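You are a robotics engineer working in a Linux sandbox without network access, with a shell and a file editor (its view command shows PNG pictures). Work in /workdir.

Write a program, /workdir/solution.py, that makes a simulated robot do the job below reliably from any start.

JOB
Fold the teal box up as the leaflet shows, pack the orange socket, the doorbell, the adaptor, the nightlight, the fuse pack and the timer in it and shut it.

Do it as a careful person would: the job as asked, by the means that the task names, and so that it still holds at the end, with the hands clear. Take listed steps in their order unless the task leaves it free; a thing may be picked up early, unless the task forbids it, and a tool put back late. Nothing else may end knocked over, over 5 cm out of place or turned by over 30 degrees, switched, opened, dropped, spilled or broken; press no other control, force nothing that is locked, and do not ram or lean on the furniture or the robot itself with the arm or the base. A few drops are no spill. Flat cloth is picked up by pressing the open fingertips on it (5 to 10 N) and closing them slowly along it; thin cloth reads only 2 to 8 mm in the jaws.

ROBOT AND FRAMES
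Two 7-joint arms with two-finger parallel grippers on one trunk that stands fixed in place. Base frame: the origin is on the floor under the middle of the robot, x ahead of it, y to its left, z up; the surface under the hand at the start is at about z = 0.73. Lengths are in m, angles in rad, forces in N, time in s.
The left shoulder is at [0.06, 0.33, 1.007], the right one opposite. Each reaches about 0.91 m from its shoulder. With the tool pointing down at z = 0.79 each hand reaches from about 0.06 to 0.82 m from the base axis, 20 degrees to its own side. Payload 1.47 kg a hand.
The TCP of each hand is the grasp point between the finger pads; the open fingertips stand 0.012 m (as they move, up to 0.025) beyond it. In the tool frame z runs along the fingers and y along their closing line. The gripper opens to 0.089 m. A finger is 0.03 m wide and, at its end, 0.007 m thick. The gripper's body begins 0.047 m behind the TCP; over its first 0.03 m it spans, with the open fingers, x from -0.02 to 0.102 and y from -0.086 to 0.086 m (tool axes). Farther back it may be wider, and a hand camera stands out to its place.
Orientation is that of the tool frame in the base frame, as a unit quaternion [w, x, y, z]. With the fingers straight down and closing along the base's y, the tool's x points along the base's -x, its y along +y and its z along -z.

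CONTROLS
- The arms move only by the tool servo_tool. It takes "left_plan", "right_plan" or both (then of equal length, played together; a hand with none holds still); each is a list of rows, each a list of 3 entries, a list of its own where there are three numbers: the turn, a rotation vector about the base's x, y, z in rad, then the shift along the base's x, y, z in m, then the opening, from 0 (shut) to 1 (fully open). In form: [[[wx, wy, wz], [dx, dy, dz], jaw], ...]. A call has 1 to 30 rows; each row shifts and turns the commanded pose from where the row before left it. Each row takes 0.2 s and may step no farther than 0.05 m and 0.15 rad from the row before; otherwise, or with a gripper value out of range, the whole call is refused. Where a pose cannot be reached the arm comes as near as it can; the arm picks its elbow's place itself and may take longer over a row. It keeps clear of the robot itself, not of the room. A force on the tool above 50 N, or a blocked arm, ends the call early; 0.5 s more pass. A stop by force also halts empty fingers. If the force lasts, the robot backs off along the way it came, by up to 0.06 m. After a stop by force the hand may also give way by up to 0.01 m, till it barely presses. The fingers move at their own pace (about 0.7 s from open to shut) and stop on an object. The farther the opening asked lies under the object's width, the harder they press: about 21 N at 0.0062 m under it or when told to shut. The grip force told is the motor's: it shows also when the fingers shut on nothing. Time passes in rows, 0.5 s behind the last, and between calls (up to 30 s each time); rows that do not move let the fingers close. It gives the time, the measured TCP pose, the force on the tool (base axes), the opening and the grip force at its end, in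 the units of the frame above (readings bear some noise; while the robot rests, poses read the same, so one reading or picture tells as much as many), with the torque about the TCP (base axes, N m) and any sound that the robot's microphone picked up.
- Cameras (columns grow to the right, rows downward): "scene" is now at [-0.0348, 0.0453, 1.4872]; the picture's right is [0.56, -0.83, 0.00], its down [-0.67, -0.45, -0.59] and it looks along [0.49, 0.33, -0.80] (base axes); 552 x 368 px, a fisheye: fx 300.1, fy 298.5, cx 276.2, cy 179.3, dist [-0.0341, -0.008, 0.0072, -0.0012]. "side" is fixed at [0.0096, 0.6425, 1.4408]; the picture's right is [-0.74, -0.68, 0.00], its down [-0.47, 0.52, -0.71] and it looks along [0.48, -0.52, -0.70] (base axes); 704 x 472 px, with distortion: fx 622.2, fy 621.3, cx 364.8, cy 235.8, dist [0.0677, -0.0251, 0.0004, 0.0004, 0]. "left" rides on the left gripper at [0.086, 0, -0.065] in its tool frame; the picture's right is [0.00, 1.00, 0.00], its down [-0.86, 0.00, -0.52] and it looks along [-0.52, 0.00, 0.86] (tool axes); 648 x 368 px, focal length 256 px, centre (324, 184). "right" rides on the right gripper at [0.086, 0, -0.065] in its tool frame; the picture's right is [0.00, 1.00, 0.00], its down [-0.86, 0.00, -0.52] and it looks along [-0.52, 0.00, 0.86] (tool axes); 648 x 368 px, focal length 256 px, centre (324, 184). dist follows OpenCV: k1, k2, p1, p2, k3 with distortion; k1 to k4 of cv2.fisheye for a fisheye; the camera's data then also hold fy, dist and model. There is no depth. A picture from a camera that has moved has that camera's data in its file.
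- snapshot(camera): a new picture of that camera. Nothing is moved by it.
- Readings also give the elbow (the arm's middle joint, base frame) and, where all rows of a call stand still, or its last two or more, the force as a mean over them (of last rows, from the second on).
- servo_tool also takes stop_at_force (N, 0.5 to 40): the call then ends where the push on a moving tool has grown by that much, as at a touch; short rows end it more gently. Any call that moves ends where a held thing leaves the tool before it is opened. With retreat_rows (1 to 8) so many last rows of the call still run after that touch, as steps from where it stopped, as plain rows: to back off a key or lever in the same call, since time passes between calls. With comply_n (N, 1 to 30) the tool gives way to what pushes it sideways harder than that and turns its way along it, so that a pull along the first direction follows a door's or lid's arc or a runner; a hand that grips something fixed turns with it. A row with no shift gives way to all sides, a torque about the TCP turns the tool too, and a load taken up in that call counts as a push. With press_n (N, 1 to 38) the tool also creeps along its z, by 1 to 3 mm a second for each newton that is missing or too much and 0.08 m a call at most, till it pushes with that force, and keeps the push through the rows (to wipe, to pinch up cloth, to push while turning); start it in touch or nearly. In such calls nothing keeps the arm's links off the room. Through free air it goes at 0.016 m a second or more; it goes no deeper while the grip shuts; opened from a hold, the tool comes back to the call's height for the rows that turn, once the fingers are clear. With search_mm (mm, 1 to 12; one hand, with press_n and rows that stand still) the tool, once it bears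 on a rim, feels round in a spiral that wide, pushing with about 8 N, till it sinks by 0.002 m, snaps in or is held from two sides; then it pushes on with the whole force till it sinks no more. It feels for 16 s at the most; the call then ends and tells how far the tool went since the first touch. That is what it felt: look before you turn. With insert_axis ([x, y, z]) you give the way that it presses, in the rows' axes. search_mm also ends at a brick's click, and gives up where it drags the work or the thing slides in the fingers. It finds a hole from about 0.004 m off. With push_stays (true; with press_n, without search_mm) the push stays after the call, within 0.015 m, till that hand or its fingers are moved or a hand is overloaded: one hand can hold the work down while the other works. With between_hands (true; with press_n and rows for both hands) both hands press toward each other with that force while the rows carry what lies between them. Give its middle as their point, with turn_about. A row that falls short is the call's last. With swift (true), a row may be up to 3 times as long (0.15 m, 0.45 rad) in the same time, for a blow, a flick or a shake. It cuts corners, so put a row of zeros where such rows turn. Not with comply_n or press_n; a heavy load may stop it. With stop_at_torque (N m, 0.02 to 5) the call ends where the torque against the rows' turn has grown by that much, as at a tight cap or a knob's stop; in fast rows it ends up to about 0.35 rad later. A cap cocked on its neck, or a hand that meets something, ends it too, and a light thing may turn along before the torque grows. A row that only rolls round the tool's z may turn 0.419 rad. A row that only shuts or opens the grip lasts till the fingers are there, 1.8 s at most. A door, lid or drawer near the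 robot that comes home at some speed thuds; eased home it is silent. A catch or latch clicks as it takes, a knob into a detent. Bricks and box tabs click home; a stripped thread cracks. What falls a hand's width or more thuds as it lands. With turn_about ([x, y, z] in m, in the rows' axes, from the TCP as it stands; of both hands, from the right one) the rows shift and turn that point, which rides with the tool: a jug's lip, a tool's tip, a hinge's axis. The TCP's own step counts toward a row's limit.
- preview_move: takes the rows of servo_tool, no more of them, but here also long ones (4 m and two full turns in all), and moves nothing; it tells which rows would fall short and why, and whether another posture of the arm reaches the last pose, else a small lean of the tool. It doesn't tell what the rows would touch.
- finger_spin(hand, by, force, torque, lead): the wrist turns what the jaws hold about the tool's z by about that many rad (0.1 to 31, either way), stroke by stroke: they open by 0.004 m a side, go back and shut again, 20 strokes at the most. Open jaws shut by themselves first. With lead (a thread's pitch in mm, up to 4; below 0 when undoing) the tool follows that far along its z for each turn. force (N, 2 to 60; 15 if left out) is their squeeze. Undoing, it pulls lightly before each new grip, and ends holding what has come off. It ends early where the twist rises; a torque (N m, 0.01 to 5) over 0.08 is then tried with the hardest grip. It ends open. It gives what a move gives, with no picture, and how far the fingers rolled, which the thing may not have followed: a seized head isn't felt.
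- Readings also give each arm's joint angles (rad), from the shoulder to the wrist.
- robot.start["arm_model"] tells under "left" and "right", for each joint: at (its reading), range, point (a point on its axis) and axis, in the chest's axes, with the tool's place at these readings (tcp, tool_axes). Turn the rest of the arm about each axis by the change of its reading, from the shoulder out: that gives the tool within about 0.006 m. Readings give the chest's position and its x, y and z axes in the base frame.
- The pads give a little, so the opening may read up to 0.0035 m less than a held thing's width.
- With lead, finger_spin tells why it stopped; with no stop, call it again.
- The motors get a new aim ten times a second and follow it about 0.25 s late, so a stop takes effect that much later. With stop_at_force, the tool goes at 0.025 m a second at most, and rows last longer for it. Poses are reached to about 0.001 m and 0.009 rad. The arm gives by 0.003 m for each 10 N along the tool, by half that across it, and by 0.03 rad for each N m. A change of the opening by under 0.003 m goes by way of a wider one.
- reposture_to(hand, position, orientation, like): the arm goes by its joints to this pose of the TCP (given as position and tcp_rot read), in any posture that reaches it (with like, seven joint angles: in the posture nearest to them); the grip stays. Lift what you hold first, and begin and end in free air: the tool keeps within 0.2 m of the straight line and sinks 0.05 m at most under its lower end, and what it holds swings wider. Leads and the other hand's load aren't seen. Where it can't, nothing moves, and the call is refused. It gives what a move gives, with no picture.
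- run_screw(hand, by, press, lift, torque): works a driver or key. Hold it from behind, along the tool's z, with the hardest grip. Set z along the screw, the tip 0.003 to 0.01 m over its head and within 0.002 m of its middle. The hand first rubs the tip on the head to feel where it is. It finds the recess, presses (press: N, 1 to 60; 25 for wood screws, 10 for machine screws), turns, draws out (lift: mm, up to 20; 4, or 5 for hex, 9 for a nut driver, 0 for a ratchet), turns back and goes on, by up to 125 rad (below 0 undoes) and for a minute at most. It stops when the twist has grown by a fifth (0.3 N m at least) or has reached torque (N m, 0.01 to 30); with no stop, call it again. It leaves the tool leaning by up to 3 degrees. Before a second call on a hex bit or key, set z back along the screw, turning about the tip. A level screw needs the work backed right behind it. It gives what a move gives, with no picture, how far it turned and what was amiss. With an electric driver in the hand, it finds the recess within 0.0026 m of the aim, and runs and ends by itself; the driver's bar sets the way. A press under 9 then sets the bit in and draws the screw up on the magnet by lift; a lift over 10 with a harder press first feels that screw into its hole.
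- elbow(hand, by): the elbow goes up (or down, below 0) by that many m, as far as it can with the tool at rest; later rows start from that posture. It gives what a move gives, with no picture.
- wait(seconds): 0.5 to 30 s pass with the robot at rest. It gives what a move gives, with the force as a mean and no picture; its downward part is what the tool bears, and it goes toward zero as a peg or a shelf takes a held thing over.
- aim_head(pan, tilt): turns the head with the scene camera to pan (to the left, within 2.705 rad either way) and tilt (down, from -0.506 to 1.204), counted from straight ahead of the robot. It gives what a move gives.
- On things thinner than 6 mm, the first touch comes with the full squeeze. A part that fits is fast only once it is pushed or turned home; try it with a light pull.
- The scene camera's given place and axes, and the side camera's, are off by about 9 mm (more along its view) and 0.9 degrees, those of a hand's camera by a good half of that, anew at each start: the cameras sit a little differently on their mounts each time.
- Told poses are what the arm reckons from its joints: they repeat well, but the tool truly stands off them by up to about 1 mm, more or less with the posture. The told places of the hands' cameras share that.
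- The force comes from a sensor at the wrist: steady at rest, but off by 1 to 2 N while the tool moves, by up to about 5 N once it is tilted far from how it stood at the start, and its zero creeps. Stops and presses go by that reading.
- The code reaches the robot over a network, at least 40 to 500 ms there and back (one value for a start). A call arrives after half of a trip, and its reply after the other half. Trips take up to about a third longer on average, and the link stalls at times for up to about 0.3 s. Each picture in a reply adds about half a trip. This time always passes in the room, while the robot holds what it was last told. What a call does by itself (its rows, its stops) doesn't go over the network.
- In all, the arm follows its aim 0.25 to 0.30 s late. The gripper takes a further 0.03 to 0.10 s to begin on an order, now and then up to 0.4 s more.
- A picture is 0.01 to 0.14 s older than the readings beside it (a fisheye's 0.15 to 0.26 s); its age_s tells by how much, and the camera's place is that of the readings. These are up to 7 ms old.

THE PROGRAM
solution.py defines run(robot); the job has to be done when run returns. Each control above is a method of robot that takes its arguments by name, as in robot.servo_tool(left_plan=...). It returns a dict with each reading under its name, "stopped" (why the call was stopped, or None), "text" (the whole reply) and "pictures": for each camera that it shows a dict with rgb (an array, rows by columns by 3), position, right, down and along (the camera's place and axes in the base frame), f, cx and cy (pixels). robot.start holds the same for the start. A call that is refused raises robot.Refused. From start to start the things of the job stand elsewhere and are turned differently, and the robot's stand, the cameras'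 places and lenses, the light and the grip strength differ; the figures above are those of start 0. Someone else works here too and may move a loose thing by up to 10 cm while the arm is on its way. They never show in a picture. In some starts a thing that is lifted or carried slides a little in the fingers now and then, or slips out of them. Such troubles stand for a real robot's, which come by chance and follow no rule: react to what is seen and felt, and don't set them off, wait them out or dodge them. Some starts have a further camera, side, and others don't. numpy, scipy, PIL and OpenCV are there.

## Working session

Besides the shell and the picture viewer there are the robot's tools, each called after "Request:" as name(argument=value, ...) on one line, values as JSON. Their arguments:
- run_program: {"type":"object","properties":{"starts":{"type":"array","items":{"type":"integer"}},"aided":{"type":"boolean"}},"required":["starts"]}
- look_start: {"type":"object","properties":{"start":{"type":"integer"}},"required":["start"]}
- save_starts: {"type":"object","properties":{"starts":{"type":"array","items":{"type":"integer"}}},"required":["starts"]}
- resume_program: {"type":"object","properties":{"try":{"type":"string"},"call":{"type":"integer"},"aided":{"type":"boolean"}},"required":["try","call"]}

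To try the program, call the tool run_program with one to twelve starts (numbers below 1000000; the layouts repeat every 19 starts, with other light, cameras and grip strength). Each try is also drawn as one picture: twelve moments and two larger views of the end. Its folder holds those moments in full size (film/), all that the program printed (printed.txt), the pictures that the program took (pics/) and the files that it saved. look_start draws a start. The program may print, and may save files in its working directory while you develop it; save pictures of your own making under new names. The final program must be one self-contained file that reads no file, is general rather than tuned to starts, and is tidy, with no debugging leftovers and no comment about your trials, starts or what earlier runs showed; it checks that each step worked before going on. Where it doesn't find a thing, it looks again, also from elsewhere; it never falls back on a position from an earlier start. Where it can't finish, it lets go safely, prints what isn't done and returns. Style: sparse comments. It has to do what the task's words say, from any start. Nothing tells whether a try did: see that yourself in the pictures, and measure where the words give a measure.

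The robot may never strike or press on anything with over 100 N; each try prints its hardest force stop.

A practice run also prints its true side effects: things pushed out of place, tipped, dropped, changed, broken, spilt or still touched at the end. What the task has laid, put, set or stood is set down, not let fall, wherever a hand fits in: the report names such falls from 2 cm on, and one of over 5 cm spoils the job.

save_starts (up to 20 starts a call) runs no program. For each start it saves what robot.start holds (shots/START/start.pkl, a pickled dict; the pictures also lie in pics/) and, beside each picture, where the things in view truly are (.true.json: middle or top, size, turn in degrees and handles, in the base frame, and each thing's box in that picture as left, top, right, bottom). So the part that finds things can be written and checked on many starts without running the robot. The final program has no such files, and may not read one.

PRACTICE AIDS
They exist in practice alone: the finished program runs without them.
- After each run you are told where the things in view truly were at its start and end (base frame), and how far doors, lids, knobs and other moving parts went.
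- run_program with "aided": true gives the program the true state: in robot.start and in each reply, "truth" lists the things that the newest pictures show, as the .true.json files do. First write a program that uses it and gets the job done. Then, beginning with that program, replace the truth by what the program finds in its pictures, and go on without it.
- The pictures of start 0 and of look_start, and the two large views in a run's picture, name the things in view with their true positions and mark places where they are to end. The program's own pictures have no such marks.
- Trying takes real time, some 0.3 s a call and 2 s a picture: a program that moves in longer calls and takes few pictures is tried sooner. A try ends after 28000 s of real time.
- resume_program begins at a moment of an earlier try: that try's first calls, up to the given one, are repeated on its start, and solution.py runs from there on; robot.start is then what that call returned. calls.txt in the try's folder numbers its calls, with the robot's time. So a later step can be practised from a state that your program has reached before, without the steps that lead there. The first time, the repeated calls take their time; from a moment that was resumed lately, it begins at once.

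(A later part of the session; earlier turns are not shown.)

```bash
cd /workdir && cat dev/fold.py
```

```text
HAND = {1: 'left', -1: 'right'}
SIDES, WINGS = [('side', 1), ('side', -1)], [('wing', 1), ('wing', -1)]
EARS = [('ear', su, sv) for sv in (1, -1) for su in (1, -1)]
LID = ['back', 'lid', 'flap'] + WINGS


def facing(s, outward=0, lean=30):
    """Axes of the hand on side s, leaning away from the other hand, with its camera toward it."""
    return aim(-90 * s, outward * s, lean * s)


def look_down(job, scans):
    return job.look(scans, SIDES + EARS, **{hand: job.box.pose((0, 125 * s, 105), facing(s, lean=38), FULL_GAP)
                                            for s, hand in HAND.items()})


def leave_sides(job, angle, most):
    """Measures the side walls. At the near one the right wrist stands nearly straight and may have flipped."""
    job.move(left=job.lifted('left', 130), right=job.lifted('right', 130))
    job.swing('right', job.box.pose((0, -150, 130), facing(-1, lean=38)), (15, 0, 0, 145, 60, 42, -123))
    job.card = job.card.bent(dict.fromkeys(SIDES, angle))
    angles = look_down(job, dict.fromkeys(SIDES, range(0, most, 5)))
    return min(angles[name] for name in SIDES)


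def slide_blank(job):
    """Holds the blank between fingers at both its ends and slides it."""
    def stop(box, s, out, z=None):
        v = (176.5 if s > 0 else 301.6) + 16 + out
        return box.pose((0, s * v, levels[s] if z is None else z), facing(s, lean=0), 36)
    box, goal, levels = job.box, folding_place(job.table), {}
    job.travel(**{hand: [job.lifted(hand, 150), stop(box, s, -35, 130), stop(box, s, -35, 15)] for s, hand in HAND.items()})
    for s, hand in HAND.items():
        job.move(**{hand: stop(box, s, -35, -6)}, stop_at_force=3)
        levels[s] = box.local(job.at[hand].p)[2] - tip_depth(36) - 2.6
    job.both(lambda s: [stop(box, s, -35, 12), stop(box, s, 7, 12), stop(box, s, 7), stop(box, s, -2)], step=12)
    count = int(max(np.linalg.norm(goal.origin - box.origin) / 0.01, abs(goal.yaw - box.yaw) / 2)) + 2
    way = [Frame(box.origin + k * (goal.origin - box.origin), turn(z=box.yaw + k * (goal.yaw - box.yaw)))
           for k in np.linspace(0, 1, count)]
    job.both(lambda s: [stop(frame, s, -2) for frame in way] + [stop(goal, s, 7), stop(goal, s, 7, 20)], step=20)
    job.card = Card(goal)
    look_down(job, {})
    return np.linalg.norm(job.box.origin - goal.origin) < 0.012 and abs(job.box.yaw - goal.yaw) < 4


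def lift_sides(job):
    """Squeezes the blank between two pads, which then rise with the edges of the side walls."""
    def pad(s, u, z):
        return box.pose((u * s, 0, z), facing(s, 8, 35), 44.4, at=(-15, -22.2, -1.5))

    def height(s):
        return (job.measured(HAND[s]).p[2] - pad(s, 0, 0).p[2]) * 1000

    def squeeze():
        return (job.force('left') - job.force('right')) @ box.axes[:, 0] / 2
    box = job.box
    job.travel(**{hand: [pad(s, 147, 70), pad(s, 147, 12)] for s, hand in HAND.items()})
    for s, hand in HAND.items():
        job.move(**{hand: pad(s, 147, -8)}, stop_at_force=3)
    floor = {s: height(s) + 0.3 for s in HAND}
    job.both(lambda s: pad(s, 147, floor[s]))
    zero, u, sag, last = squeeze(), 140, {1: 0, -1: 0}, 0
    for force, z in ((0, 0), (6, 0), (10, 0), (14, 5), (19, 7), (21, 9), (20, 14), (17, 20), (13, 26), (9, 33)):
        if force:
            u -= (force - squeeze() + zero) / 1.5 + np.sqrt(48.5 ** 2 - last ** 2) - np.sqrt(48.5 ** 2 - z ** 2)
        job.both(lambda s: pad(s, u, floor[s] + z + sag[s]), step=10, rest=0)
        last = z
        for s in HAND if force else ():
            sag[s] += 0.9 * (floor[s] + z - height(s))
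    job.both(lambda s: pad(s, 147, floor[s] + 20), step=10)
    return leave_sides(job, 18, 46) > 11


def fold_sides(job):
    def pad(s, angle, out=0, up=0):
        if angle <= 90:
            u, z = 89.9 + 48.5 * cos(angle) + 1.5 * sin(angle), 48.5 * sin(angle) - 8.5
        else:
            u, z = 91.5 + 38 * cos(angle) + 1.5 * sin(angle), 1.5 + 38 * sin(angle) - 1.5 * cos(angle)
        axes = facing(s, np.interp(angle, [0, 90, 160], [14, 10, 20]))
        return box.pose(((u + out) * s, 0, max(z, 5) + up), axes, 32, at=(-15, -16, -1.5))
    box = job.box
    job.travel(**{hand: [pad(s, 18, 10, 75), pad(s, 18, 10, 20)] for s, hand in HAND.items()})
    job.both(lambda s: [pad(s, 18, 9)] + [pad(s, angle) for angle in np.linspace(18, 140, 22)], rest=2)
    job.wait(30)
    job.both(lambda s: [pad(s, angle) for angle in range(140, 65, -8)] + [pad(s, 68, 5, 70)])
    return leave_sides(job, 81, 111) > 68


def fold_ear(job, su, sv, most, hold):
    """One hand holds the side wall while the other sweeps its ear inward, beyond square."""
    def holder(u, v, z, gap=40, **how):
        return box.pose((u * su, -v * sv, z), facing(-sv), gap, **how)

    def finger(u, v, z=28.7):
        return box.swung((u * su, v * sv, 48), turn(y=lean)).pose((u * su, v * sv, z), facing(sv))

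    def sweep(angle):
        return finger(91.5 - 36 * sin(angle) + 1.5 * cos(angle) + 9 * np.tanh(4 * cos(angle)),
                      71 + 36 * cos(angle) + 1.5 * sin(angle) + 13 * np.tanh(2.5 * sin(angle)))
    box, folding, holding = job.box, HAND[sv], HAND[-sv]
    lean = np.clip(200 * (0.29 - box.point((126 * su, 0, 0))[0]), 0, 12)
    job.travel(**{holding: holder(93, 40, 100), folding: finger(126, 105, 100)})
    job.move(**{holding: [holder(93, 30, 50), holder(91.5, 30, 25)], folding: [finger(126, 105, 50), finger(126, 105)]},
             step=20)
    job.move(**{holding: holder(91.5, 30, 25, 3, grip=True)}, rest=3)
    job.move(**{folding: [sweep(angle) for angle in np.linspace(0, most, 20)]}, rest=2)
    if hold:
        job.wait(hold)
    job.move(**{folding: [sweep(angle) for angle in range(most, 60, -12)] + [finger(60, 115, 100)]})
    job.move(**{holding: [holder(91.5, 30, 25)] * 4 + [holder(91.5, 40, 100)]})
    name = 'ear', su, sv
    job.card = job.card.bent({name: 0.6 * most - (0 if hold else 10)})
    return look_down(job, {name: range(0, 121, 5)})[name]


def fold_ears(job):
    for su, sv, most, hold, least in ((1, 1, 150, 0, 62), (-1, 1, 150, 0, 62), (1, -1, 160, 15, 90), (-1, -1, 160, 15, 90)):
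        for attempt in range(3):
            if job.card.angles['ear', su, sv] < least:
                fold_ear(job, su, sv, most + 4 * attempt, hold)
        if job.card.angles['ear', su, sv] < least - 3:
            return False
    return True


def fold_front(job):
    """Raises the front wall from below, rolls it over the ears and pinches the inner wall against it."""
    def holder(u, v, z, gap=3, **how):
        return box.pose((u, v, z), aim(-90, 0, -22), gap, **how)

    def knuckle(v, z, lean=30):
        return box.pose((0, v, z), aim(0, 0, lean), at=(0, 13, -13.3))

    def behind(angle):
        lean, share = np.interp(angle, [45, 100], [30, 10]), np.interp(angle, [45, 70], [0, 1])
        edge = knuckle(74.5 + 97 * cos(angle), 1.5 + 97 * sin(angle), lean)
        face = box.pose((0, 74.5 + 80 * cos(angle) + 1.5 * sin(angle), 1.5 + 80 * sin(angle) - 1.5 * cos(angle)),
                        aim(0, 0, lean), at=(0, 7, 0.7))
        return edge._replace(p=edge.p + share * (face.p - edge.p))

    def tip(v, z, gap, lean=0, **how):
        return box.pose((0, v, z), aim(0, 0, lean), gap, at=(0, gap / 2, 0), **how)

    def astride(z, gap):
        return tip(65.3, z, 9)._replace(gap=gap)
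    box, job.clicks = job.box, 0
    job.travel(right=[box.pose((60, -130, 130), aim(-90), 40), holder(93, -32, 120, 40)],
               left=[box.pose((0, 190, 130), aim(0)), knuckle(190, 80)])
    job.move(right=[holder(93, -22, 50, 40), holder(91.5, -22, 25, 40)], left=knuckle(190, 21), step=20)
    job.move(right=holder(91.5, -22, 25, grip=True), rest=3)
    job.move(right=holder(88.5, -22, 60, grip=True), step=15)
    job.move(left=behind(12), step=8)
    job.move(left=[behind(angle) for angle in range(16, 45, 4)], right=holder(91.5, -22, 25, grip=True), step=8)
    job.move(left=[behind(angle) for angle in range(50, 101, 5)]); job.peek('100')
    job.move(left=[tip(58, 78, 0, 8), tip(50, 72, 0, 6), tip(44, 65, 0, 3), tip(40, 58, 0), tip(39, 56, 0, -3)])
    job.move(left=[tip(39, 56, gap, -3) for gap in range(8, 57, 8)], rest=2); job.peek('open')
    job.move(left=[tip(39, 51, 56), tip(39, 45, 56)])
    job.move(left=[tip(39, 43, 45), tip(40, 38, 41), tip(42, 32, 38)]); job.peek('215')
    job.move(left=[tip(45, 26, 35), tip(47, 20, 32), tip(48, 13, 32), tip(49, 7, 32)]); job.peek('240')
    job.move(left=[tip(52, 7.5, 26), tip(55, 8, 21, grip=True)], rest=4)
    for k in range(1, 5):
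        job.move(left=tip(55 + 2 * k, 8 + k, 21 - 2 * k, grip=True), rest=3)
    if job.gap('left') > 12:
        raise Failed('the inner wall does not close against the front wall')
    for squeeze in (7.5, 7, 6):
        if job.clicks < 2:
            job.move(left=[astride(12, 18)] * 3 + [astride(22, 18), astride(22, 13), astride(22, squeeze)], step=8, rest=4)
            job.move(left=astride(8, squeeze), step=2, rest=3)
            job.jaws(left=18)
    job.jaws(left=40, right=40, rest=3)
    job.move(left=job.shifted('left', (0, 0, 60)), right=job.shifted('right', (0, 0, 100)))
    job.card = job.card.bent({'front': 89.5, 'top': 82, 'inner': 97, **dict.fromkeys(SIDES + EARS[:2], 89)})
    look_at_tray(job, {'front': range(60, 96, 5)})
    return job.card.angles['front'] > 85


def look_at_tray(job, scans):
    return job.look(scans, SIDES + EARS[2:], left=job.box.pose((0, 100, 130), aim(90), FULL_GAP),
                    right=job.box.pose((0, -130, 130), aim(-90), FULL_GAP))


def look_at_lid(job, scans):
    return job.look(scans, LID, left=job.box.pose((0, 80, 160), aim(90, 0, 20), FULL_GAP),
                    right=job.box.pose((50, -170, 250), aim(0), FULL_GAP))


def tipped(box, angle):
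    return box.swung((0, 76, 0), turn(x=-angle))


def front_grip(box, gap=9, up=0, lean=0):
    """The left hand astride the front wall; it grips unless a gap is given."""
    return box.pose((lean * (1.3 + up / 52), 71.5, 16 + abs(lean) / 4 + up), aim(0, lean), gap, grip=gap == 9)


def take_front(job, lean=0):
    box = job.box
    job.travel(left=[job.lifted('left', 130), front_grip(box, 40, 100, lean), front_grip(box, 40, 45, lean)])
    job.move(left=[front_grip(box, gap, 0, lean) for gap in (40, 20, 9)], step=20, rest=3)
    if not 6 < job.gap('left') < 13:
        raise Failed('the front wall was missed')


def leave_front(job, lean=0):
    job.move(left=[front_grip(job.box, 36, 0, lean)] * 4 + [front_grip(job.box, 36, 50, lean)], step=20, rest=0)


def fold_back(job):
    """Tips the tray till a finger fits under the flap, and with it swings the lid and the back wall up."""
    def knuckle(v, z):
        return box.pose((0, v, z), aim(0, 0, -45), at=(0, -13, -13.3))

    def behind(angle):
        along, across = np.array([0, -cos(angle), sin(angle)]), np.array([0, -sin(angle), -cos(angle)])
        hinge = (0, -74, 1.5) + 1.5 * across
        edge = knuckle(*(hinge + 212 * along)[1:])
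        face = box.pose(hinge + np.interp(angle, [60, 90], [195, 165]) * along, aim(0, 0, -45), at=(0, -7, 0.7))
        return edge._replace(p=edge.p + np.interp(angle, [45, 70], [0, 1]) * (face.p - edge.p))
    box = job.box
    job.travel(right=[box.pose((0, -250, 150), aim(0)), knuckle(-325, 80)])
    job.move(right=knuckle(-325, 28), step=20)
    take_front(job)
    job.move(left=[front_grip(tipped(box, angle)) for angle in (2, 4, 6, 8)])
    job.move(right=behind(7), step=12)
    job.move(left=[front_grip(tipped(box, angle)) for angle in (6, 4, 2, 0)], right=[behind(a) for a in range(10, 41, 5)])
    job.move(right=[behind(angle) for angle in range(45, 106, 5)]); job.peek('105')
    job.wait(30)
    job.move(right=[behind(angle) for angle in range(100, 39, -10)])
    job.move(right=[knuckle(-290, 130), knuckle(-330, 200)])
    leave_front(job)
    job.card = job.card.bent({'back': 44, 'lid': 7})
    return look_at_lid(job, {'back': range(0, 71, 4), 'lid': range(-4, 41, 4)})['back'] > 30


def lid_frame(box, back, lid):
    """Origin in the lid's hinge, x along it, y out of the lid's inner face, z toward the flap."""
    return box.sub((0, -74 - 49 * cos(back), 1.5 + 49 * sin(back)), turn(x=90 - lid))


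def flap_frame(lid, angle):
    return lid.sub((0, 0, 138), turn(x=-angle))


def wing_frame(lid, su, angle):
    return lid.swung((87 * su, 0, 0), turn(z=su * angle))


def fold_wings(job):
    """Tips the tray till the lid stands upright, and rolls each wing inward in the jaws."""
    def held(angle, gap=3, out=0, behind=0):
        return wing_frame(lid, su, angle).pose((su * (112 + out), -behind, 96 + out / 3), aim(90 - 90 * su, 20 * su),
                                               gap, grip=gap == 3)
    box, angles = job.box, job.card.angles
    job.travel(right=box.pose((0, -330, 250), aim(0)))
    take_front(job)
    job.move(left=[front_grip(tipped(box, angle)) for angle in range(5, 41, 5)])
    for su in (su for su in (1, -1) if angles['wing', su] < 35):
        x = min(0.40 - 0.04 * su, job.table.foot(np.array([-0.15, 0.1])).min() - (0.24 if su > 0 else 0.13))
        shown = tipped(Frame((x, -0.05, TABLE + 0.02), np.eye(3)), 40)
        lid, start = lid_frame(shown, angles['back'] + 2, angles['back'] + angles['lid'] + 2), angles['wing', su]
        job.move(left=front_grip(shown), step=15)
        job.travel(right=[held(0, 60, 0, 130), held(0, 60, 45, 80), held(start, 60, 45)]); job.peek('beside', 'right')
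        job.move(right=held(start, 60), step=25)
        job.move(right=[held(start, gap) for gap in (45, 30, 15, 3)], rest=3)
        job.move(right=[held(angle) for angle in np.linspace(start, 108, 17)], rest=2)
        job.move(right=[held(angle) for angle in np.linspace(108, 55, 9)])
        job.move(right=[held(55, 20)] * 3 + [held(55, 20, 45), held(0, 20, 45), held(0, 20, 45, 80), held(0, 20, 0, 130)])
    job.travel(right=box.pose((0, -310, 230), aim(0)))
    job.move(left=[front_grip(tipped(box, angle)) for angle in range(40, -1, -5)], step=15)
    leave_front(job)
    job.card = job.card.bent(dict.fromkeys(WINGS, 55))
    angles = look_at_lid(job, dict.fromkeys(WINGS, range(0, 91, 6)))
    return min(angles[name] for name in WINGS) > 35


def fold_flap(job):
    def held(angle, gap=3, out=10):
        share = angle / 115
        lid = lid_frame(box, back - 11 * share, back + job.card.angles['lid'] - 5 * share)
        return flap_frame(lid, angle).pose((0, 0, out), aim(0), gap, grip=gap == 3)
    box, back, start = job.box, job.card.angles['back'], job.card.angles['flap']
    take_front(job, -30)
    job.travel(right=[box.pose((0, -330, 250), aim(0), 60), held(start, 60, 70)])
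    job.move(right=held(start, 60), step=20)
    job.move(right=[held(start, gap) for gap in (45, 30, 15, 3)], rest=3)
    job.move(right=[held(angle) for angle in np.linspace(start, 115, 20)], rest=5)
    job.move(right=[held(angle) for angle in np.linspace(115, 60, 10)])
    job.move(right=[held(60, 40)] * 4 + [held(60, 40, 70), box.pose((0, -200, 260), aim(0), 40)], step=20)
    leave_front(job, -30)
    job.card = job.card.bent({'flap': 60})
    return look_at_lid(job, {'flap': range(0, 91, 6)})['flap'] > 40


def turn_box(job):
    """Carries the box by its front wall to where that wall faces the robot."""
    box, goal = job.box, packing_place(job.table)
    job.travel(right=over(0.35, -0.44, 270, -90))
    take_front(job, -30)
    way = [Frame(box.origin + k * (goal.origin - box.origin) + (0, 0, 0.004), turn(z=box.yaw + k * (goal.yaw - box.yaw)))
           for k in np.linspace(0, 1, 16)]
    job.move(left=[front_grip(frame, lean=-30) for frame in way + [goal]], step=15)
    job.card = Card(goal, job.card.angles)
    leave_front(job, -30)
    look_across(job, {})
    return np.linalg.norm(job.box.origin - goal.origin) < 0.015 and abs(job.box.yaw - goal.yaw) < 6


def look_across(job, scans):
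    return job.look(scans, LID, **{hand: job.box.pose((170 * s, 0, 180), aim(90 - 90 * s), FULL_GAP)
                                   for s, hand in HAND.items()})


def lower_lid(job):
    """Each hand pushes a wing square and, with the lid's edge in its fork, leads it into the tray."""
    def fork(su, lid_angle, wing=92, off=0, wider=0, up=0):
        lid = lid_frame(box, min(89, back + (lid_angle - first) * 0.8), lid_angle)
        axes = aim(90 - su * np.interp(lid_angle, [51, 110], [125, 120]), 18 * su,
                   np.interp(lid_angle, [51, 110, 160], [-23, 0, 8]))
        gap = np.interp(lid_angle, [51, 65, 80, 125, 145, 162], [39, 32, 30, 31, 38, 40]) + wider
        p = wing_frame(lid, su, wing).point((su * (87 + np.interp(lid_angle, [145, 162], [24, 14])), -1.5, 100))
        return box.pose(box.local(p) + (su * off, 0, up), axes, gap, at=(-16, -su * gap / 2, 0))
    box, back = job.box, job.card.angles['back']
    first = back + job.card.angles['lid']
    job.travel(**{hand: [fork(s, first, 55, 40, 12, 110), fork(s, first, 55, 40, 12)] for s, hand in HAND.items()})
    job.both(lambda s: [fork(s, first, wing, 0, 12) for wing in range(55, 93, 6)], step=8, rest=2); job.peek('wings')
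    stages = first, 80, 110, 130, 145, 162
    for start, end in zip(stages, stages[1:]):
        job.both(lambda s: [fork(s, angle, wider=np.interp(angle, [51, 65], [12, 0]))
                            for angle in np.linspace(start, end, 8)[1:]]); job.peek(f'e{end}')
    job.wait(20)
    job.both(lambda s: [fork(s, 162, off=4, up=up) for up in (0, 8, 16)] + [fork(s, 162, off=30, up=70)], step=8)
    job.card = job.card.bent({'back': 90, 'lid': 63, **dict.fromkeys(WINGS, 88)})
    angles = look_across(job, {'lid': range(0, 91, 5)})
    return angles['back'] + angles['lid'] > 135


def tuck_flap(job):
    """The right hand holds the lid ajar and backs the box, the left bends the flap in and presses the lid down."""
    def brace(ajar, off=0):
        top, foot = box.local(lid_frame(box, 90, 180 - ajar).point((0, -1.5, 68))), np.array([0, -76.5 - off, 28])
        d = top - foot
        return box.pose((top + foot) / 2, aim(180, 0, -np.degrees(np.arctan2(d[2], d[1]))), min(np.linalg.norm(d), FULL_GAP))

    def tuck(ajar, angle, off=0):
        flap = flap_frame(lid_frame(box, 90, 180 - ajar), angle)
        axes = aim(90, 20, np.interp(angle, [60, 100], [35, 18]))
        return box.pose(box.local(flap.point((0, -1.5 - off, 19))), axes, at=(-16, 0, 0))

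    def top(z, u=0):
        return box.pose((u, 48, z), aim(90))
    box = job.box
    above = brace(30, 6)
    job.travel(left=box.pose((40, 110, 190), aim(90, 20, 30)),
               right=[above._replace(p=above.p + (0, -0.05, 0.13)), raised(above, 50)])
    job.swing('left', job.at['left'], (112, -50, -57, 160, -73, 54, -57))
    job.move(right=[above, brace(27, 3), brace(24), brace(22)], step=8); job.peek('brace')
    job.move(left=[tuck(22, 60, 25)] + [tuck(22, angle) for angle in range(60, 113, 4)], step=15, rest=3); job.peek('flap')
    job.move(left=[tuck(ajar, 112) for ajar in range(20, 12, -2)], right=[brace(ajar) for ajar in range(20, 12, -2)], rest=2); job.peek('in')
    away = tuck(14, 112)._replace(p=tuck(14, 112).p + box.axes @ (0, 0.025, 0.008))
    job.move(left=[tuck(14, 100), tuck(14, 88), away], step=4)
    job.move(left=[raised(away, 50), top(100), top(84)])
    job.move(left=top(52), step=4, rest=3); job.peek('pressed')
    job.wait(30)
    job.move(left=[top(57), top(120), top(140, 130)], step=12,
             right=[job.shifted('right', box.axes @ by) for by in ((0, -12, 12), (0, -30, 100), (-130, -30, 120))])
    job.card = job.card.bent({'lid': 90, 'flap': 88})
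    angles = look_across(job, {'lid': range(40, 101, 5)})
    return angles['back'] + angles['lid'] > 174
```

```bash
cd /workdir && cat dev/see.py dev/things.py dev/table.py
```

```text
def sample(image, uv):
    flat = uv.reshape(-1, 2).astype(np.float32)
    rows = np.resize(flat, (len(flat) // 1024 + 1, 1024, 2))
    values = cv2.remap(image, rows, None, cv2.INTER_LINEAR)
    return values.reshape(-1)[:len(flat)].reshape(uv.shape[:-1])


def unit(v):
    return v / (np.linalg.norm(v, axis=-1, keepdims=True) + 1e-12)


def disc(size):
    return cv2.getStructuringElement(cv2.MORPH_ELLIPSE, (size, size))


class View:
    """A hand camera's picture. `mount` corrects the told place of the camera, in mm and degrees."""

    def __init__(self, hand, picture, mount):
        self.hand, self.f, self.centre = hand, picture['f'], np.array([picture['cx'], picture['cy']]) - 0.5
        self.told = Frame(picture['position'], np.stack([picture[k] for k in ('right', 'down', 'along')], 1))
        self.remount(mount)
        self.rgb = cv2.GaussianBlur(picture['rgb'].astype(np.float32), (0, 0), 0.6)
        r, g, b = cv2.split(self.rgb)
        self.green = g - r
        self.teal = np.minimum(g - r, 2 * (1.25 * g - b)) / (g + r + 12)
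        dark = (self.rgb.max(2) < 62) & (self.teal < 0.08)
        thick = cv2.morphologyEx(dark.astype(np.uint8), cv2.MORPH_OPEN, disc(9))
        self.clear = cv2.erode(1 - thick, disc(9), borderValue=0).astype(np.float32)

    def remount(self, mount):
        self.eye = self.told.sub(mount[:3], turn(*mount[3:]))

    def pixels(self, points):
        p = self.eye.local(points)
        return self.centre + self.f * p[..., :2] / np.maximum(p[..., 2:], 1)

    @cached_property
    def colours(self):
        """A map for each colour, above 0 where it shows, judged against the table top nearby."""
        r, g, b = cv2.split(self.rgb)
        hue = (g - b) / np.maximum(r - b, 1)
        brown = (r - b) / (r + b + 20) * (hue > 0.15) * (hue < 0.52)
        usual = np.median(self.rgb[brown > 0.22], 0) if np.sum(brown > 0.22) > 2000 else (165., 102., 66.)
        woody = (brown > 0.4 * (usual[0] - usual[2]) / (usual[0] + usual[2] + 20)) & (r - b > 35)
        wood = np.where(woody[..., None], self.rgb, usual)[4::8, 4::8].astype(np.uint8)
        r0, g0, b0 = cv2.split(cv2.resize(cv2.medianBlur(wood, 25).astype(np.float32), r.shape[::-1]))
        warm = (r + g - 2 * b) / (r + g + b + 90) * (r0 + g0 + b0 + 90) / (r0 + g0 - 2 * b0)
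        red = (r - g) / (r + g + 16)
        cold = np.minimum(0.5 - warm, 4 * (0.08 - self.teal))
        blue = np.minimum(b - r - 25, b - 1.2 * g) / 100
        dull = np.minimum.reduce([cold, 4 * (0.11 - red), -blue])
        vivid = np.minimum((r - g) / (r0 - g0), (r - b) / (r0 - b0))
        orange = np.minimum.reduce([vivid - np.interp(r / r0, [1.15, 1.45], [1.22, 0.85]), r / r0 - 0.9, 3 * (0.56 - hue)])
        glaring = np.minimum.reduce([(r - 246) / 20, (r - b - 125) / 100, 3 * (0.62 - hue)])
        maps = dict(cold=cold, blue=blue, orange=np.minimum(np.maximum(orange, glaring), 3 * hue),
                    yellow=np.minimum.reduce([3 * (hue - 0.57), (r - b - 42) / 50, red * 10 + 0.4]),
                    pink=np.minimum.reduce([cold, 5 * (red + 1.5 * (b - g) / (r + g + 16) - 0.07), r / r0 - 0.8]),
                    white=np.minimum.reduce([dull, g / g0 - 1.45]),
                    grey=np.minimum(dull, r / r0 - 0.55),
                    black=np.minimum.reduce([cold, 0.78 - r / r0, -blue]),
                    gold=np.minimum.reduce([3 * (hue - 0.52), (r - b - 25) / 50, r / r0 - 0.9]))
        maps['wood'] = np.minimum.reduce([warm - 0.4, 3 * (0.56 - hue), (r - b - 25) / 50, -maps['orange']])
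        return {name: level.astype(np.float32) for name, level in maps.items()}

    def vote(self, colour, points):
        """1 where the colour shows, -1 where it doesn't, 0 beyond the picture."""
        return np.clip(8 * sample(self.colours[colour], self.pixels(points)), -1, 1)

    def edges(self, uv, outward, reach, of_card):
        """How far along `outward` the card ends, or else the colour changes; nan where it doesn't."""
        steps = np.arange(-reach - 2, reach + 2.1, 0.5)
        line = uv[:, None] + outward[:, None] * steps[:, None]
        if of_card:
            green, teal = sample(self.green, line), sample(self.teal, line) > 0.12
            drop = np.roll(green, 1, 1) - np.roll(green, -1, 1)
            peak = np.roll(teal, 4, 1) & ~(np.roll(teal, -2, 1) & np.roll(teal, -4, 1)) & (drop > 0)
        else:
            rgb = np.stack([sample(channel, line) for channel in cv2.split(self.rgb)], -1)
            drop = np.linalg.norm(np.roll(rgb, 1, 1) - np.roll(rgb, -1, 1), axis=2)
            peak = drop > 8
        peak &= (drop >= np.roll(drop, 1, 1)) & (drop > np.roll(drop, -1, 1)) & (np.abs(steps) <= reach)
        best = np.argmax(peak * drop / (1 + (steps / reach) ** 2 * 2), 1)
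        k = np.arange(len(uv))
        before, top, after = (drop[k, np.clip(best + d, 0, len(steps) - 1)] for d in (-1, 0, 1))
        offset = steps[best] + 0.25 * (after - before) / np.maximum(2 * top - before - after, 1e-6)
        return np.where(peak.any(1), offset, np.nan)


def mirrored(half):
    return half + [(-u, v) for u, v in half[::-1]]


def panels():
    """name: (parent, direction in which it leaves its hinge, outline on the flat blank from the hinge on)"""
    table = {'base': (None, None, mirrored([(91.5, -74), (91.5, 74.5)])),
             'front': ('base', (0, 1), mirrored([(92.8, 74.5), (92.8, 123.5)])),
             'top': ('front', (0, 1), mirrored([(88.7, 123.5), (88.7, 129.5)])),
             'inner': ('top', (0, 1), mirrored([(88.7, 129.5), (85.7, 176.5)])),
             'back': ('base', (0, -1), mirrored([(90.7, -74), (90.7, -123)])),
             'lid': ('back', (0, -1), mirrored([(87, -123), (87, -261.6)])),
             'flap': ('lid', (0, -1), mirrored([(82, -261.6), (70, -301.6)]))}
    wing = [(0, 7), (9, 9), (16, 14), (23, 21), (32, 34), (40.5, 52), (40.5, 116), (0, 131.5)]
    for su in (1, -1):
        table['side', su] = 'base', (su, 0), [(su * u, v) for u, v in ((91.5, -71), (140, -71), (140, 71), (91.5, 71))]
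        table['wing', su] = 'lid', (su, 0), [(su * (87 + r), -123 - s) for r, s in wing]
        for sv, tip in ((1, 130.2), (-1, 127.3)):
            outline = (95, 71), (95, tip), (128.7, tip), (138.2, tip - 20), (138.2, 71)
            table['ear', su, sv] = ('side', su), (0, sv), [(su * u, sv * v) for u, v in outline]
    return table


class Panel:
    def __init__(self, name, parent, away, outline):
        self.parent, self.corners = parent, np.array(outline, float)
        self.hinge = np.array([*outline[0], 1.5])
        self.axis = np.array([away[1], -away[0], 0.]) if parent else None
        sides = np.roll(self.corners, -1, 0) - self.corners
        self.normals = unit(sides[:, ::-1] * (1, -1))
        self.normals *= np.sign(np.sum(self.normals * (self.corners - self.corners.mean(0)), 1))[:, None]
        self.bounds = np.sum(self.normals * self.corners, 1)
        rim = [(*(corner + side * t), 1.5, *normal, 0)
               for corner, side, normal, length in zip(self.corners, sides, self.normals, np.linalg.norm(sides, axis=1))
               for t in np.linspace(0, 1, int(length / 5) + 2)[1:-1]]
        self.rim, self.out = np.array(rim)[:, :3], np.array(rim)[:, 3:]
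        if name == 'inner':
            self.rim[(self.out[:, 1] > 0.9) & (abs(abs(self.rim[:, 0]) - 49.5) < 16.5), 1] += 3
        grid = np.mgrid[-135:136:18, -297:176:18].reshape(2, -1).T
        self.spots = np.array([(*p, 1.5) for p in grid[self.holds(grid, 3)]]).reshape(-1, 3)

    def holds(self, points, margin=0.):
        return np.all(points[:, :2] @ self.normals.T <= self.bounds - margin, 1)


PANELS = {name: Panel(name, *rest) for name, rest in panels().items()}
for _panel in PANELS.values():
    _beyond = _panel.rim + 0.4 * _panel.out
    _panel.cut = ~np.any([other.holds(_beyond) for other in PANELS.values()], 0)


class Card:
    """The box at some stage of folding: the frame of its base and the angle of each panel to its parent."""

    def __init__(self, box, angles=None):
        self.box, self.angles = box, {**dict.fromkeys(PANELS, 0.), **(angles or {})}
        self.frames = {}
        for name, panel in PANELS.items():
            parent = self.frames.get(panel.parent, box)
            angle = self.angles[name]
            self.frames[name] = parent.swung(panel.hinge, turn(*panel.axis * angle)) if angle else parent

    def bent(self, angles):
        return Card(self.box, {**self.angles, **angles})

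    def moved(self, u, v, yaw):
        return Card(self.box.sub((u, v, 0), turn(z=yaw)), self.angles)

    def hits(self, eye, points):
        """Where each ray from the eye first meets a panel, as a share of the way to its point."""
        first = np.full(len(points), np.inf)
        for name, frame in self.frames.items():
            start = frame.local(eye)
            ray = frame.local(points) - start
            t = ((3 if start[2] > 1.5 else 0) - start[2]) / np.where(ray[:, 2] == 0, 1e-9, ray[:, 2])
            met = (t > 0) & (t < first) & PANELS[name].holds(start + t[:, None] * ray)
            first[met] = t[met]
        return first

    def outline(self, view):
        """The rim points at which teal should end in this view: panel, place on it, pixel and way out."""
        eye, parts = view.eye.origin, []
        for index, (name, frame) in enumerate(self.frames.items()):
            panel, seen_from = PANELS[name], frame.local(eye)
            lit = panel.cut & (np.sum(unit(seen_from - panel.rim) * panel.out, 1) > 0.35)
            for near, chosen in ((1, slice(None)), (-1, lit)):
                face = np.array([0, 0, near * np.sign(seen_from[2] - 1.5) * 1.5])
                rim, out, strip = panel.rim[chosen] + face, panel.out[chosen], lit[chosen]
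                teal = rim + np.where(strip[:, None], 1.5 * face - 2.5 * near * out, -4 * out)
                probes = np.stack([rim, rim + np.cross(out, (0, 0, 1)), teal, rim + 2.5 * out, rim - face], 1)
                parts.append((np.full(len(rim), index), rim, strip, frame.point(probes)))
        owner, rim, strip, probes = (np.concatenate(part) for part in zip(*parts))
        uv, ahead, inner = (view.pixels(probes[:, k]) for k in range(3))
        outward = unit((ahead - uv)[:, ::-1] * (1, -1))
        depth = np.sum((uv - inner) * outward, 1)
        outward *= np.sign(depth)[:, None]
        on_rim, teal, beyond, middle = (self.hits(eye, probes[:, k]) for k in (0, 2, 3, 4))
        used = (abs(depth) > 1.2) & (sample(view.clear, uv) > 0.9) & (on_rim > 0.99) & np.isfinite(teal)
        used &= np.where(strip, middle > 0.995, np.isinf(beyond) & (teal > 0.995))
        return owner[used], rim[used], uv[used], outward[used]

    def places(self, owner, rim):
        frames = list(self.frames.values())
        origins, axes = np.array([f.origin for f in frames]), np.array([f.axes for f in frames])
        return origins[owner] + np.einsum('nij,nj->ni', axes[owner], rim) / 1000

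    def match(self, view, reach):
        owner, rim, uv, outward = self.outline(view)
        if not len(owner):
            return owner, rim, uv, outward, np.zeros(0)
        return owner, rim, uv, outward, view.edges(uv, outward, reach, True)

    def support(self, views, names=PANELS, reach=2):
        """How many of the expected rim points of these panels are seen, and how many are expected."""
        wanted = [list(PANELS).index(name) for name in names]
        offsets = np.concatenate([m[4][np.isin(m[0], wanted)] for m in (self.match(v, reach) for v in views)])
        return np.sum(np.isfinite(offsets)), len(offsets)

    def fitted(self, views, free=(), mounts=None, reaches=(10, 5, 3)):
        """Fits the place, the angles named in `free` and, if given, the cameras' mounts."""
        hands, free = list(mounts or ()), list(free)

        def build(x):
            for view in views if hands else ():
                view.remount(x[3 + len(free):].reshape(-1, 6)[hands.index(view.hand)])
            return self.moved(*x[:3]).bent(dict(zip(free, x[3:])))

        def errors(x):
            card = build(x)
            off = np.concatenate([np.sum((view.pixels(card.places(owner, rim)) - uv) * outward, 1) - offset
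                                  for view, (owner, rim, uv, outward, offset) in zip(views, matches)])
            return np.append(np.sign(off) * np.sqrt(np.log1p((4 * off / reach) ** 2)) * reach / 4, (x - first) / spread)

        x = np.concatenate([np.zeros(3), [self.angles[name] for name in free], *(mounts[hand] for hand in hands)])
        first = np.concatenate([x[:3 + len(free)], np.zeros(6 * len(hands))])
        spread = np.array([50.] * 3 + [4.] * len(free) + [6, 6, 10, 0.6, 0.6, 0.6] * len(hands))
        for reach in reaches:
            card = build(x)
            matches = [[part[np.isfinite(m[4])] for part in m] for m in (card.match(view, reach) for view in views)]
            x = least_squares(errors, x, max_nfev=12, ftol=1e-4, x_scale='jac').x
        for k, hand in enumerate(hands):
            mounts[hand] = x[3 + len(free):].reshape(-1, 6)[k]
        return build(x)

    def scanned(self, views, name, angles):
        """The card with this panel at that of the angles which the views bear out best."""
        family = [name]
        for other, panel in PANELS.items():
            family += [other] if panel.parent in family else []

        def merit(card):
            seen, expected = card.support(views, family, 3)
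            return seen - 0.5 * expected
        return max((self.bent({name: angle}) for angle in angles), key=merit)

    def searched(self, views, span, swing):
        """The place within span mm and swing degrees at which the card covers the teal in the views best."""
        faces = np.concatenate([self.frames[name].point(panel.spots) for name, panel in PANELS.items()])
        around = np.concatenate([self.frames[name].point((panel.rim + 9 * panel.out)[::2])
                                 for name, panel in PANELS.items()])
        shifts = np.mgrid[-span:span:17j, -span:span:17j, 0:1].reshape(3, -1).T
        yaws, best = np.linspace(-swing, swing, 2 * int(swing / 6 + 3) + 1), []
        sets = []
        for view in views:
            ring = around[np.isinf(self.hits(view.eye.origin, around))]
            signs = np.concatenate([np.ones(len(faces)), -np.ones(len(ring))])
            level = np.clip((view.teal - 0.12) * 10, -1, 1) * view.clear
            sets.append((view, self.box.local(np.concatenate([faces, ring])), signs, cv2.blur(level, (5, 5))))
        for yaw in yaws:
            merit = sum(sample(level, view.pixels(self.box.point(points @ turn(z=yaw).T + shifts[:, None]))) @ signs
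                        for view, points, signs, level in sets)
            best.append((merit.max(), *shifts[merit.argmax(), :2], yaw))
        return self.moved(*max(best)[1:])


class Thing:
    """A block that lies flat. Its frame is under the middle of its body, with x along it, toward any pins."""

    def __init__(self, size, fillet, tint, patches, pins=0):
        self.length, self.width, self.height = size
        self.fillet, self.tint, self.pins = fillet, tint, pins
        half = np.array([self.length, self.width, 0]) / 2
        top = np.mgrid[-1:1:9j, -1:1:7j, 0:1].reshape(3, -1).T * (half - 3.5) + (0, 0, self.height)
        shades = np.array([patches(*p[:2]) for p in top])
        self.patches = {colour: top[shades == colour] for colour in sorted(set(shades)) if colour}
        self.mark = patches(self.length / 4, 0)
        rim = [(*(out * half + t * side), *out) for way, side in (np.eye(3)[[0, 1]], np.eye(3)[[1, 0]])
               for out in (way, -way) for t in np.linspace(-1, 1, 12) * (side @ half - 5)]
        self.rim, self.out = np.array(rim)[:, :3], np.array(rim)[:, 3:]
        ends = [(self.length / 2 + x, y, 12) for x in np.linspace(0, pins, 4) for y in (-10, 0, 10)]
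        self.shell = np.vstack([self.rim + (0, 0, self.height), ends])

    def contour(self, eye, beyond=0.):
        """The outline as seen from these places in the thing's frame: the foot of near sides, the top of far ones."""
        look = eye[..., None, :] - self.rim - (0, 0, self.height / 2)
        slope = np.arctan2(np.sum(look * self.out, -1), look[..., 2])[..., None]
        z = np.where(slope > 0, self.fillet, self.height - self.fillet) - self.fillet * np.sin(slope)
        return self.rim + (beyond + self.fillet * (np.cos(slope) - 1)) * self.out + z * (0, 0, 1)

    def merit(self, view, origins, axes):
        """How well the colours bear out the thing at each of these places; 1 at best."""
        def placed(points):
            return origins[:, None] + points @ axes.T / 1000
        top = np.concatenate([view.vote(colour, placed(points)) for colour, points in self.patches.items()], 1)
        around = view.vote(self.tint, placed(self.contour((view.eye.origin - origins) @ axes * 1000, 4)))
        return 0.6 * top.mean(1) - 0.4 * around.mean(1)

    def worth(self, view, frame):
        return self.merit(view, frame.origin[None], frame.axes)[0]

    def pin_merit(self, view, frame):
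        pins = np.array([[(self.length / 2 + x, y + dy, 10) for dy in (-2, -1, 0, 1, 2)]
                         for x in (6, 9, 12, 15) for y in (-9.5, 9.5)])
        between = np.array([(self.length / 2 + x, 0, 10) for x in (6, 9, 12, 15)])
        return (view.vote('gold', frame.point(pins)).max(1).mean() - view.vote('gold', frame.point(between)).mean()) / 2

    def fitted(self, view, frame):
        """The frame that fits the edges, and the share of them that is seen."""
        def errors(x):
            moved = frame.sub((*x[:2], 0), turn(z=x[2]))
            return np.append((np.sum((view.pixels(moved.point(rim)) - uv) * outward, 1) - offset)[seen], x / 20)

        for millimetres in (4, 2.5, 1.5):
            rim = self.contour(frame.local(view.eye.origin))
            near = rim[:, 2] < self.height / 2
            brow = self.rim - 0.3 * self.fillet * self.out + (0, 0, self.height - 0.3 * self.fillet)
            rim, out = np.vstack([rim, brow[near]]), np.vstack([self.out, self.out[near]])
            uv, ahead, outer = (view.pixels(frame.point(rim + d)) for d in (0, np.cross(out, (0, 0, 1)), out))
            outward = unit((ahead - uv)[:, ::-1] * (1, -1))
            reach = max(1.5, round(2 * millimetres * np.median(abs(np.sum((outer - uv) * outward, 1)))) / 2)
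            offset = view.edges(uv, outward, reach, False)
            seen = np.isfinite(offset)
            x = least_squares(errors, np.zeros(3), loss='cauchy', f_scale=reach / 3, max_nfev=10).x
            frame = frame.sub((*x[:2], 0), turn(z=x[2]))
        return frame, seen.mean()

    def near(self, view, point):
        """The best place for the thing around this point, and its merit."""
        frame = Frame(point, np.eye(3))
        for span, yaws, slack in ((16, np.arange(0, 360, 12), 0), (4, np.arange(-12, 13, 3), 0.02)):
            origins = frame.origin + np.mgrid[-span:span:9j, -span:span:9j, 0:1].reshape(3, -1).T / 1000
            merits = np.array([self.merit(view, origins, turn(z=frame.yaw + yaw)) for yaw in yaws])
            if merits.max() < 0.2:
                return 0., None
            turned, shifted = np.argwhere(merits >= merits.max() - slack)[:None if slack else 1].T
            frame = Frame(origins[shifted].mean(0), turn(z=frame.yaw + yaws[turned].mean()))
        frame, seen = self.fitted(view, frame)
        if self.pins:
            turned = [frame.sub((0, 0, 0), turn(z=angle)) for angle in (0, 90, 180, 270)]
            frame, seen = self.fitted(view, max(turned, key=lambda f: self.worth(view, f) + self.pin_merit(view, f)))
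        return 0.7 * self.worth(view, frame) + 0.3 * seen, frame

    def find(self, view, allowed, floor=TABLE):
        """The likeliest place of the thing in this view among the points that `allowed` accepts, and its merit."""
        grid = np.mgrid[0.1:0.9:0.004, -0.6:0.7:0.004, 0:1].transpose(1, 2, 3, 0)[:, :, 0] + (0, 0, floor)
        marked = np.maximum(view.vote(self.mark, grid + (0, 0, self.height / 1000)), 0)
        peaks = (cv2.blur(marked, (6, 6)) - cv2.blur(marked, (30, 30))) * allowed(grid)
        found = [(0., None)]
        while len(found) < 9 and peaks.max() > 0.25 and found[-1][0] < 0.93:
            i, j = np.unravel_index(peaks.argmax(), peaks.shape)
            blob = np.zeros(peaks.shape, bool)
            blob[max(i - 12, 0):i + 13, max(j - 12, 0):j + 13] = True
            found.append(self.near(view, grid[blob & (peaks > 0.6 * peaks[i, j])].mean(0)))
            peaks[blob] = 0
        return max(found, key=lambda pair: pair[0])


def dial(x, y):
    return 'blue' if 8 < np.hypot(x, y) < 16 else 'grey' if np.hypot(x, y) > 22 else ''


THINGS = {
    'nightlight': Thing((42, 36, 20), 2.5, 'cold', lambda x, y: 'pink' if x > 3 else 'white' if x < -3 else '', 18),
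    'orange socket': Thing((90, 37, 21), 3, 'orange', lambda x, y: 'orange'),
    'doorbell': Thing((68, 30, 18), 3, 'cold', lambda x, y: 'white' if x > -5 or abs(y) > 10 else ''),
    'fuse pack': Thing((50, 34, 20), 0, 'yellow', lambda x, y: 'yellow'),
    'adaptor': Thing((36, 34, 20), 3, 'cold', lambda x, y: 'black', 18),
    'timer': Thing((44, 44, 18), 3, 'cold', dial, 18)}


PLAN = np.mgrid[0.1:0.95:0.005, -0.55:0.6:0.005, 0:1].transpose(1, 2, 3, 0)[:, :, 0] + (0, 0, TABLE)


class Table:
    """The bare table top on PLAN, its near edge, and the leaflet that stands at the back of it."""

    def __init__(self, views, card):
        votes = np.array([view.vote('wood', PLAN) * sample(view.clear, view.pixels(PLAN)) for view in views])
        covered = np.isfinite(card.hits(card.box.point((0, 0, 1e4)), PLAN.reshape(-1, 3))).reshape(PLAN.shape[:2])
        self.bare = cv2.morphologyEx(((votes.max(0) > 0) | covered).astype(np.uint8), cv2.MORPH_CLOSE, disc(3))
        x, y = PLAN[:, 0, 0], PLAN[0, :, 1]
        self.edge = np.median(x[cv2.morphologyEx(self.bare, cv2.MORPH_OPEN, disc(5)).argmax(0)][abs(y - 0.1) < 0.35])
        paper = (votes.min(0) < 0) & (self.bare == 0) & (x > self.edge + 0.2)[:, None]
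        paper = cv2.morphologyEx(paper.astype(np.uint8), cv2.MORPH_OPEN, disc(13))
        foot = np.where(paper.any(0) & (y > -0.4), x[paper.argmax(0)] - 0.0025, np.inf)
        lines = [(at, slope) for at in np.arange(self.edge + 0.23, 0.93, 0.003) for slope in np.arange(-0.5, 0.5, 0.02)]
        on = max((abs(at + slope * y - foot) < 0.006 for at, slope in lines), key=np.sum)
        if on.sum() < 30:
            raise Failed('the leaflet was not found')
        on &= abs(y - np.median(y[on])) < 0.3
        self.line = np.polyfit(y[on], foot[on], 1)
        left = y[np.flatnonzero(np.convolve(on, np.ones(9), 'same') > 6).max()] + 0.035
        across, up = np.mgrid[left:left - 0.47:-0.01, 0:0.28:0.01].reshape(2, -1)
        self.leaflet = np.stack([self.foot(across) + 0.42 * up, across, TABLE + up], 1)

    def foot(self, y):
        return np.polyval(self.line, y)


def folding_place(table):
    x = min(max(0.45, table.edge + 0.16), table.foot(np.array([0, 0.1])).min() - 0.205)
    return Frame.on_table(x, 0, 0)


def packing_place(table):
    x = min(0.38, table.foot(np.array([-0.17, 0.15])).min() - 0.235)
    return Frame.on_table(max(x, table.edge + 0.078), 0, 90)
```

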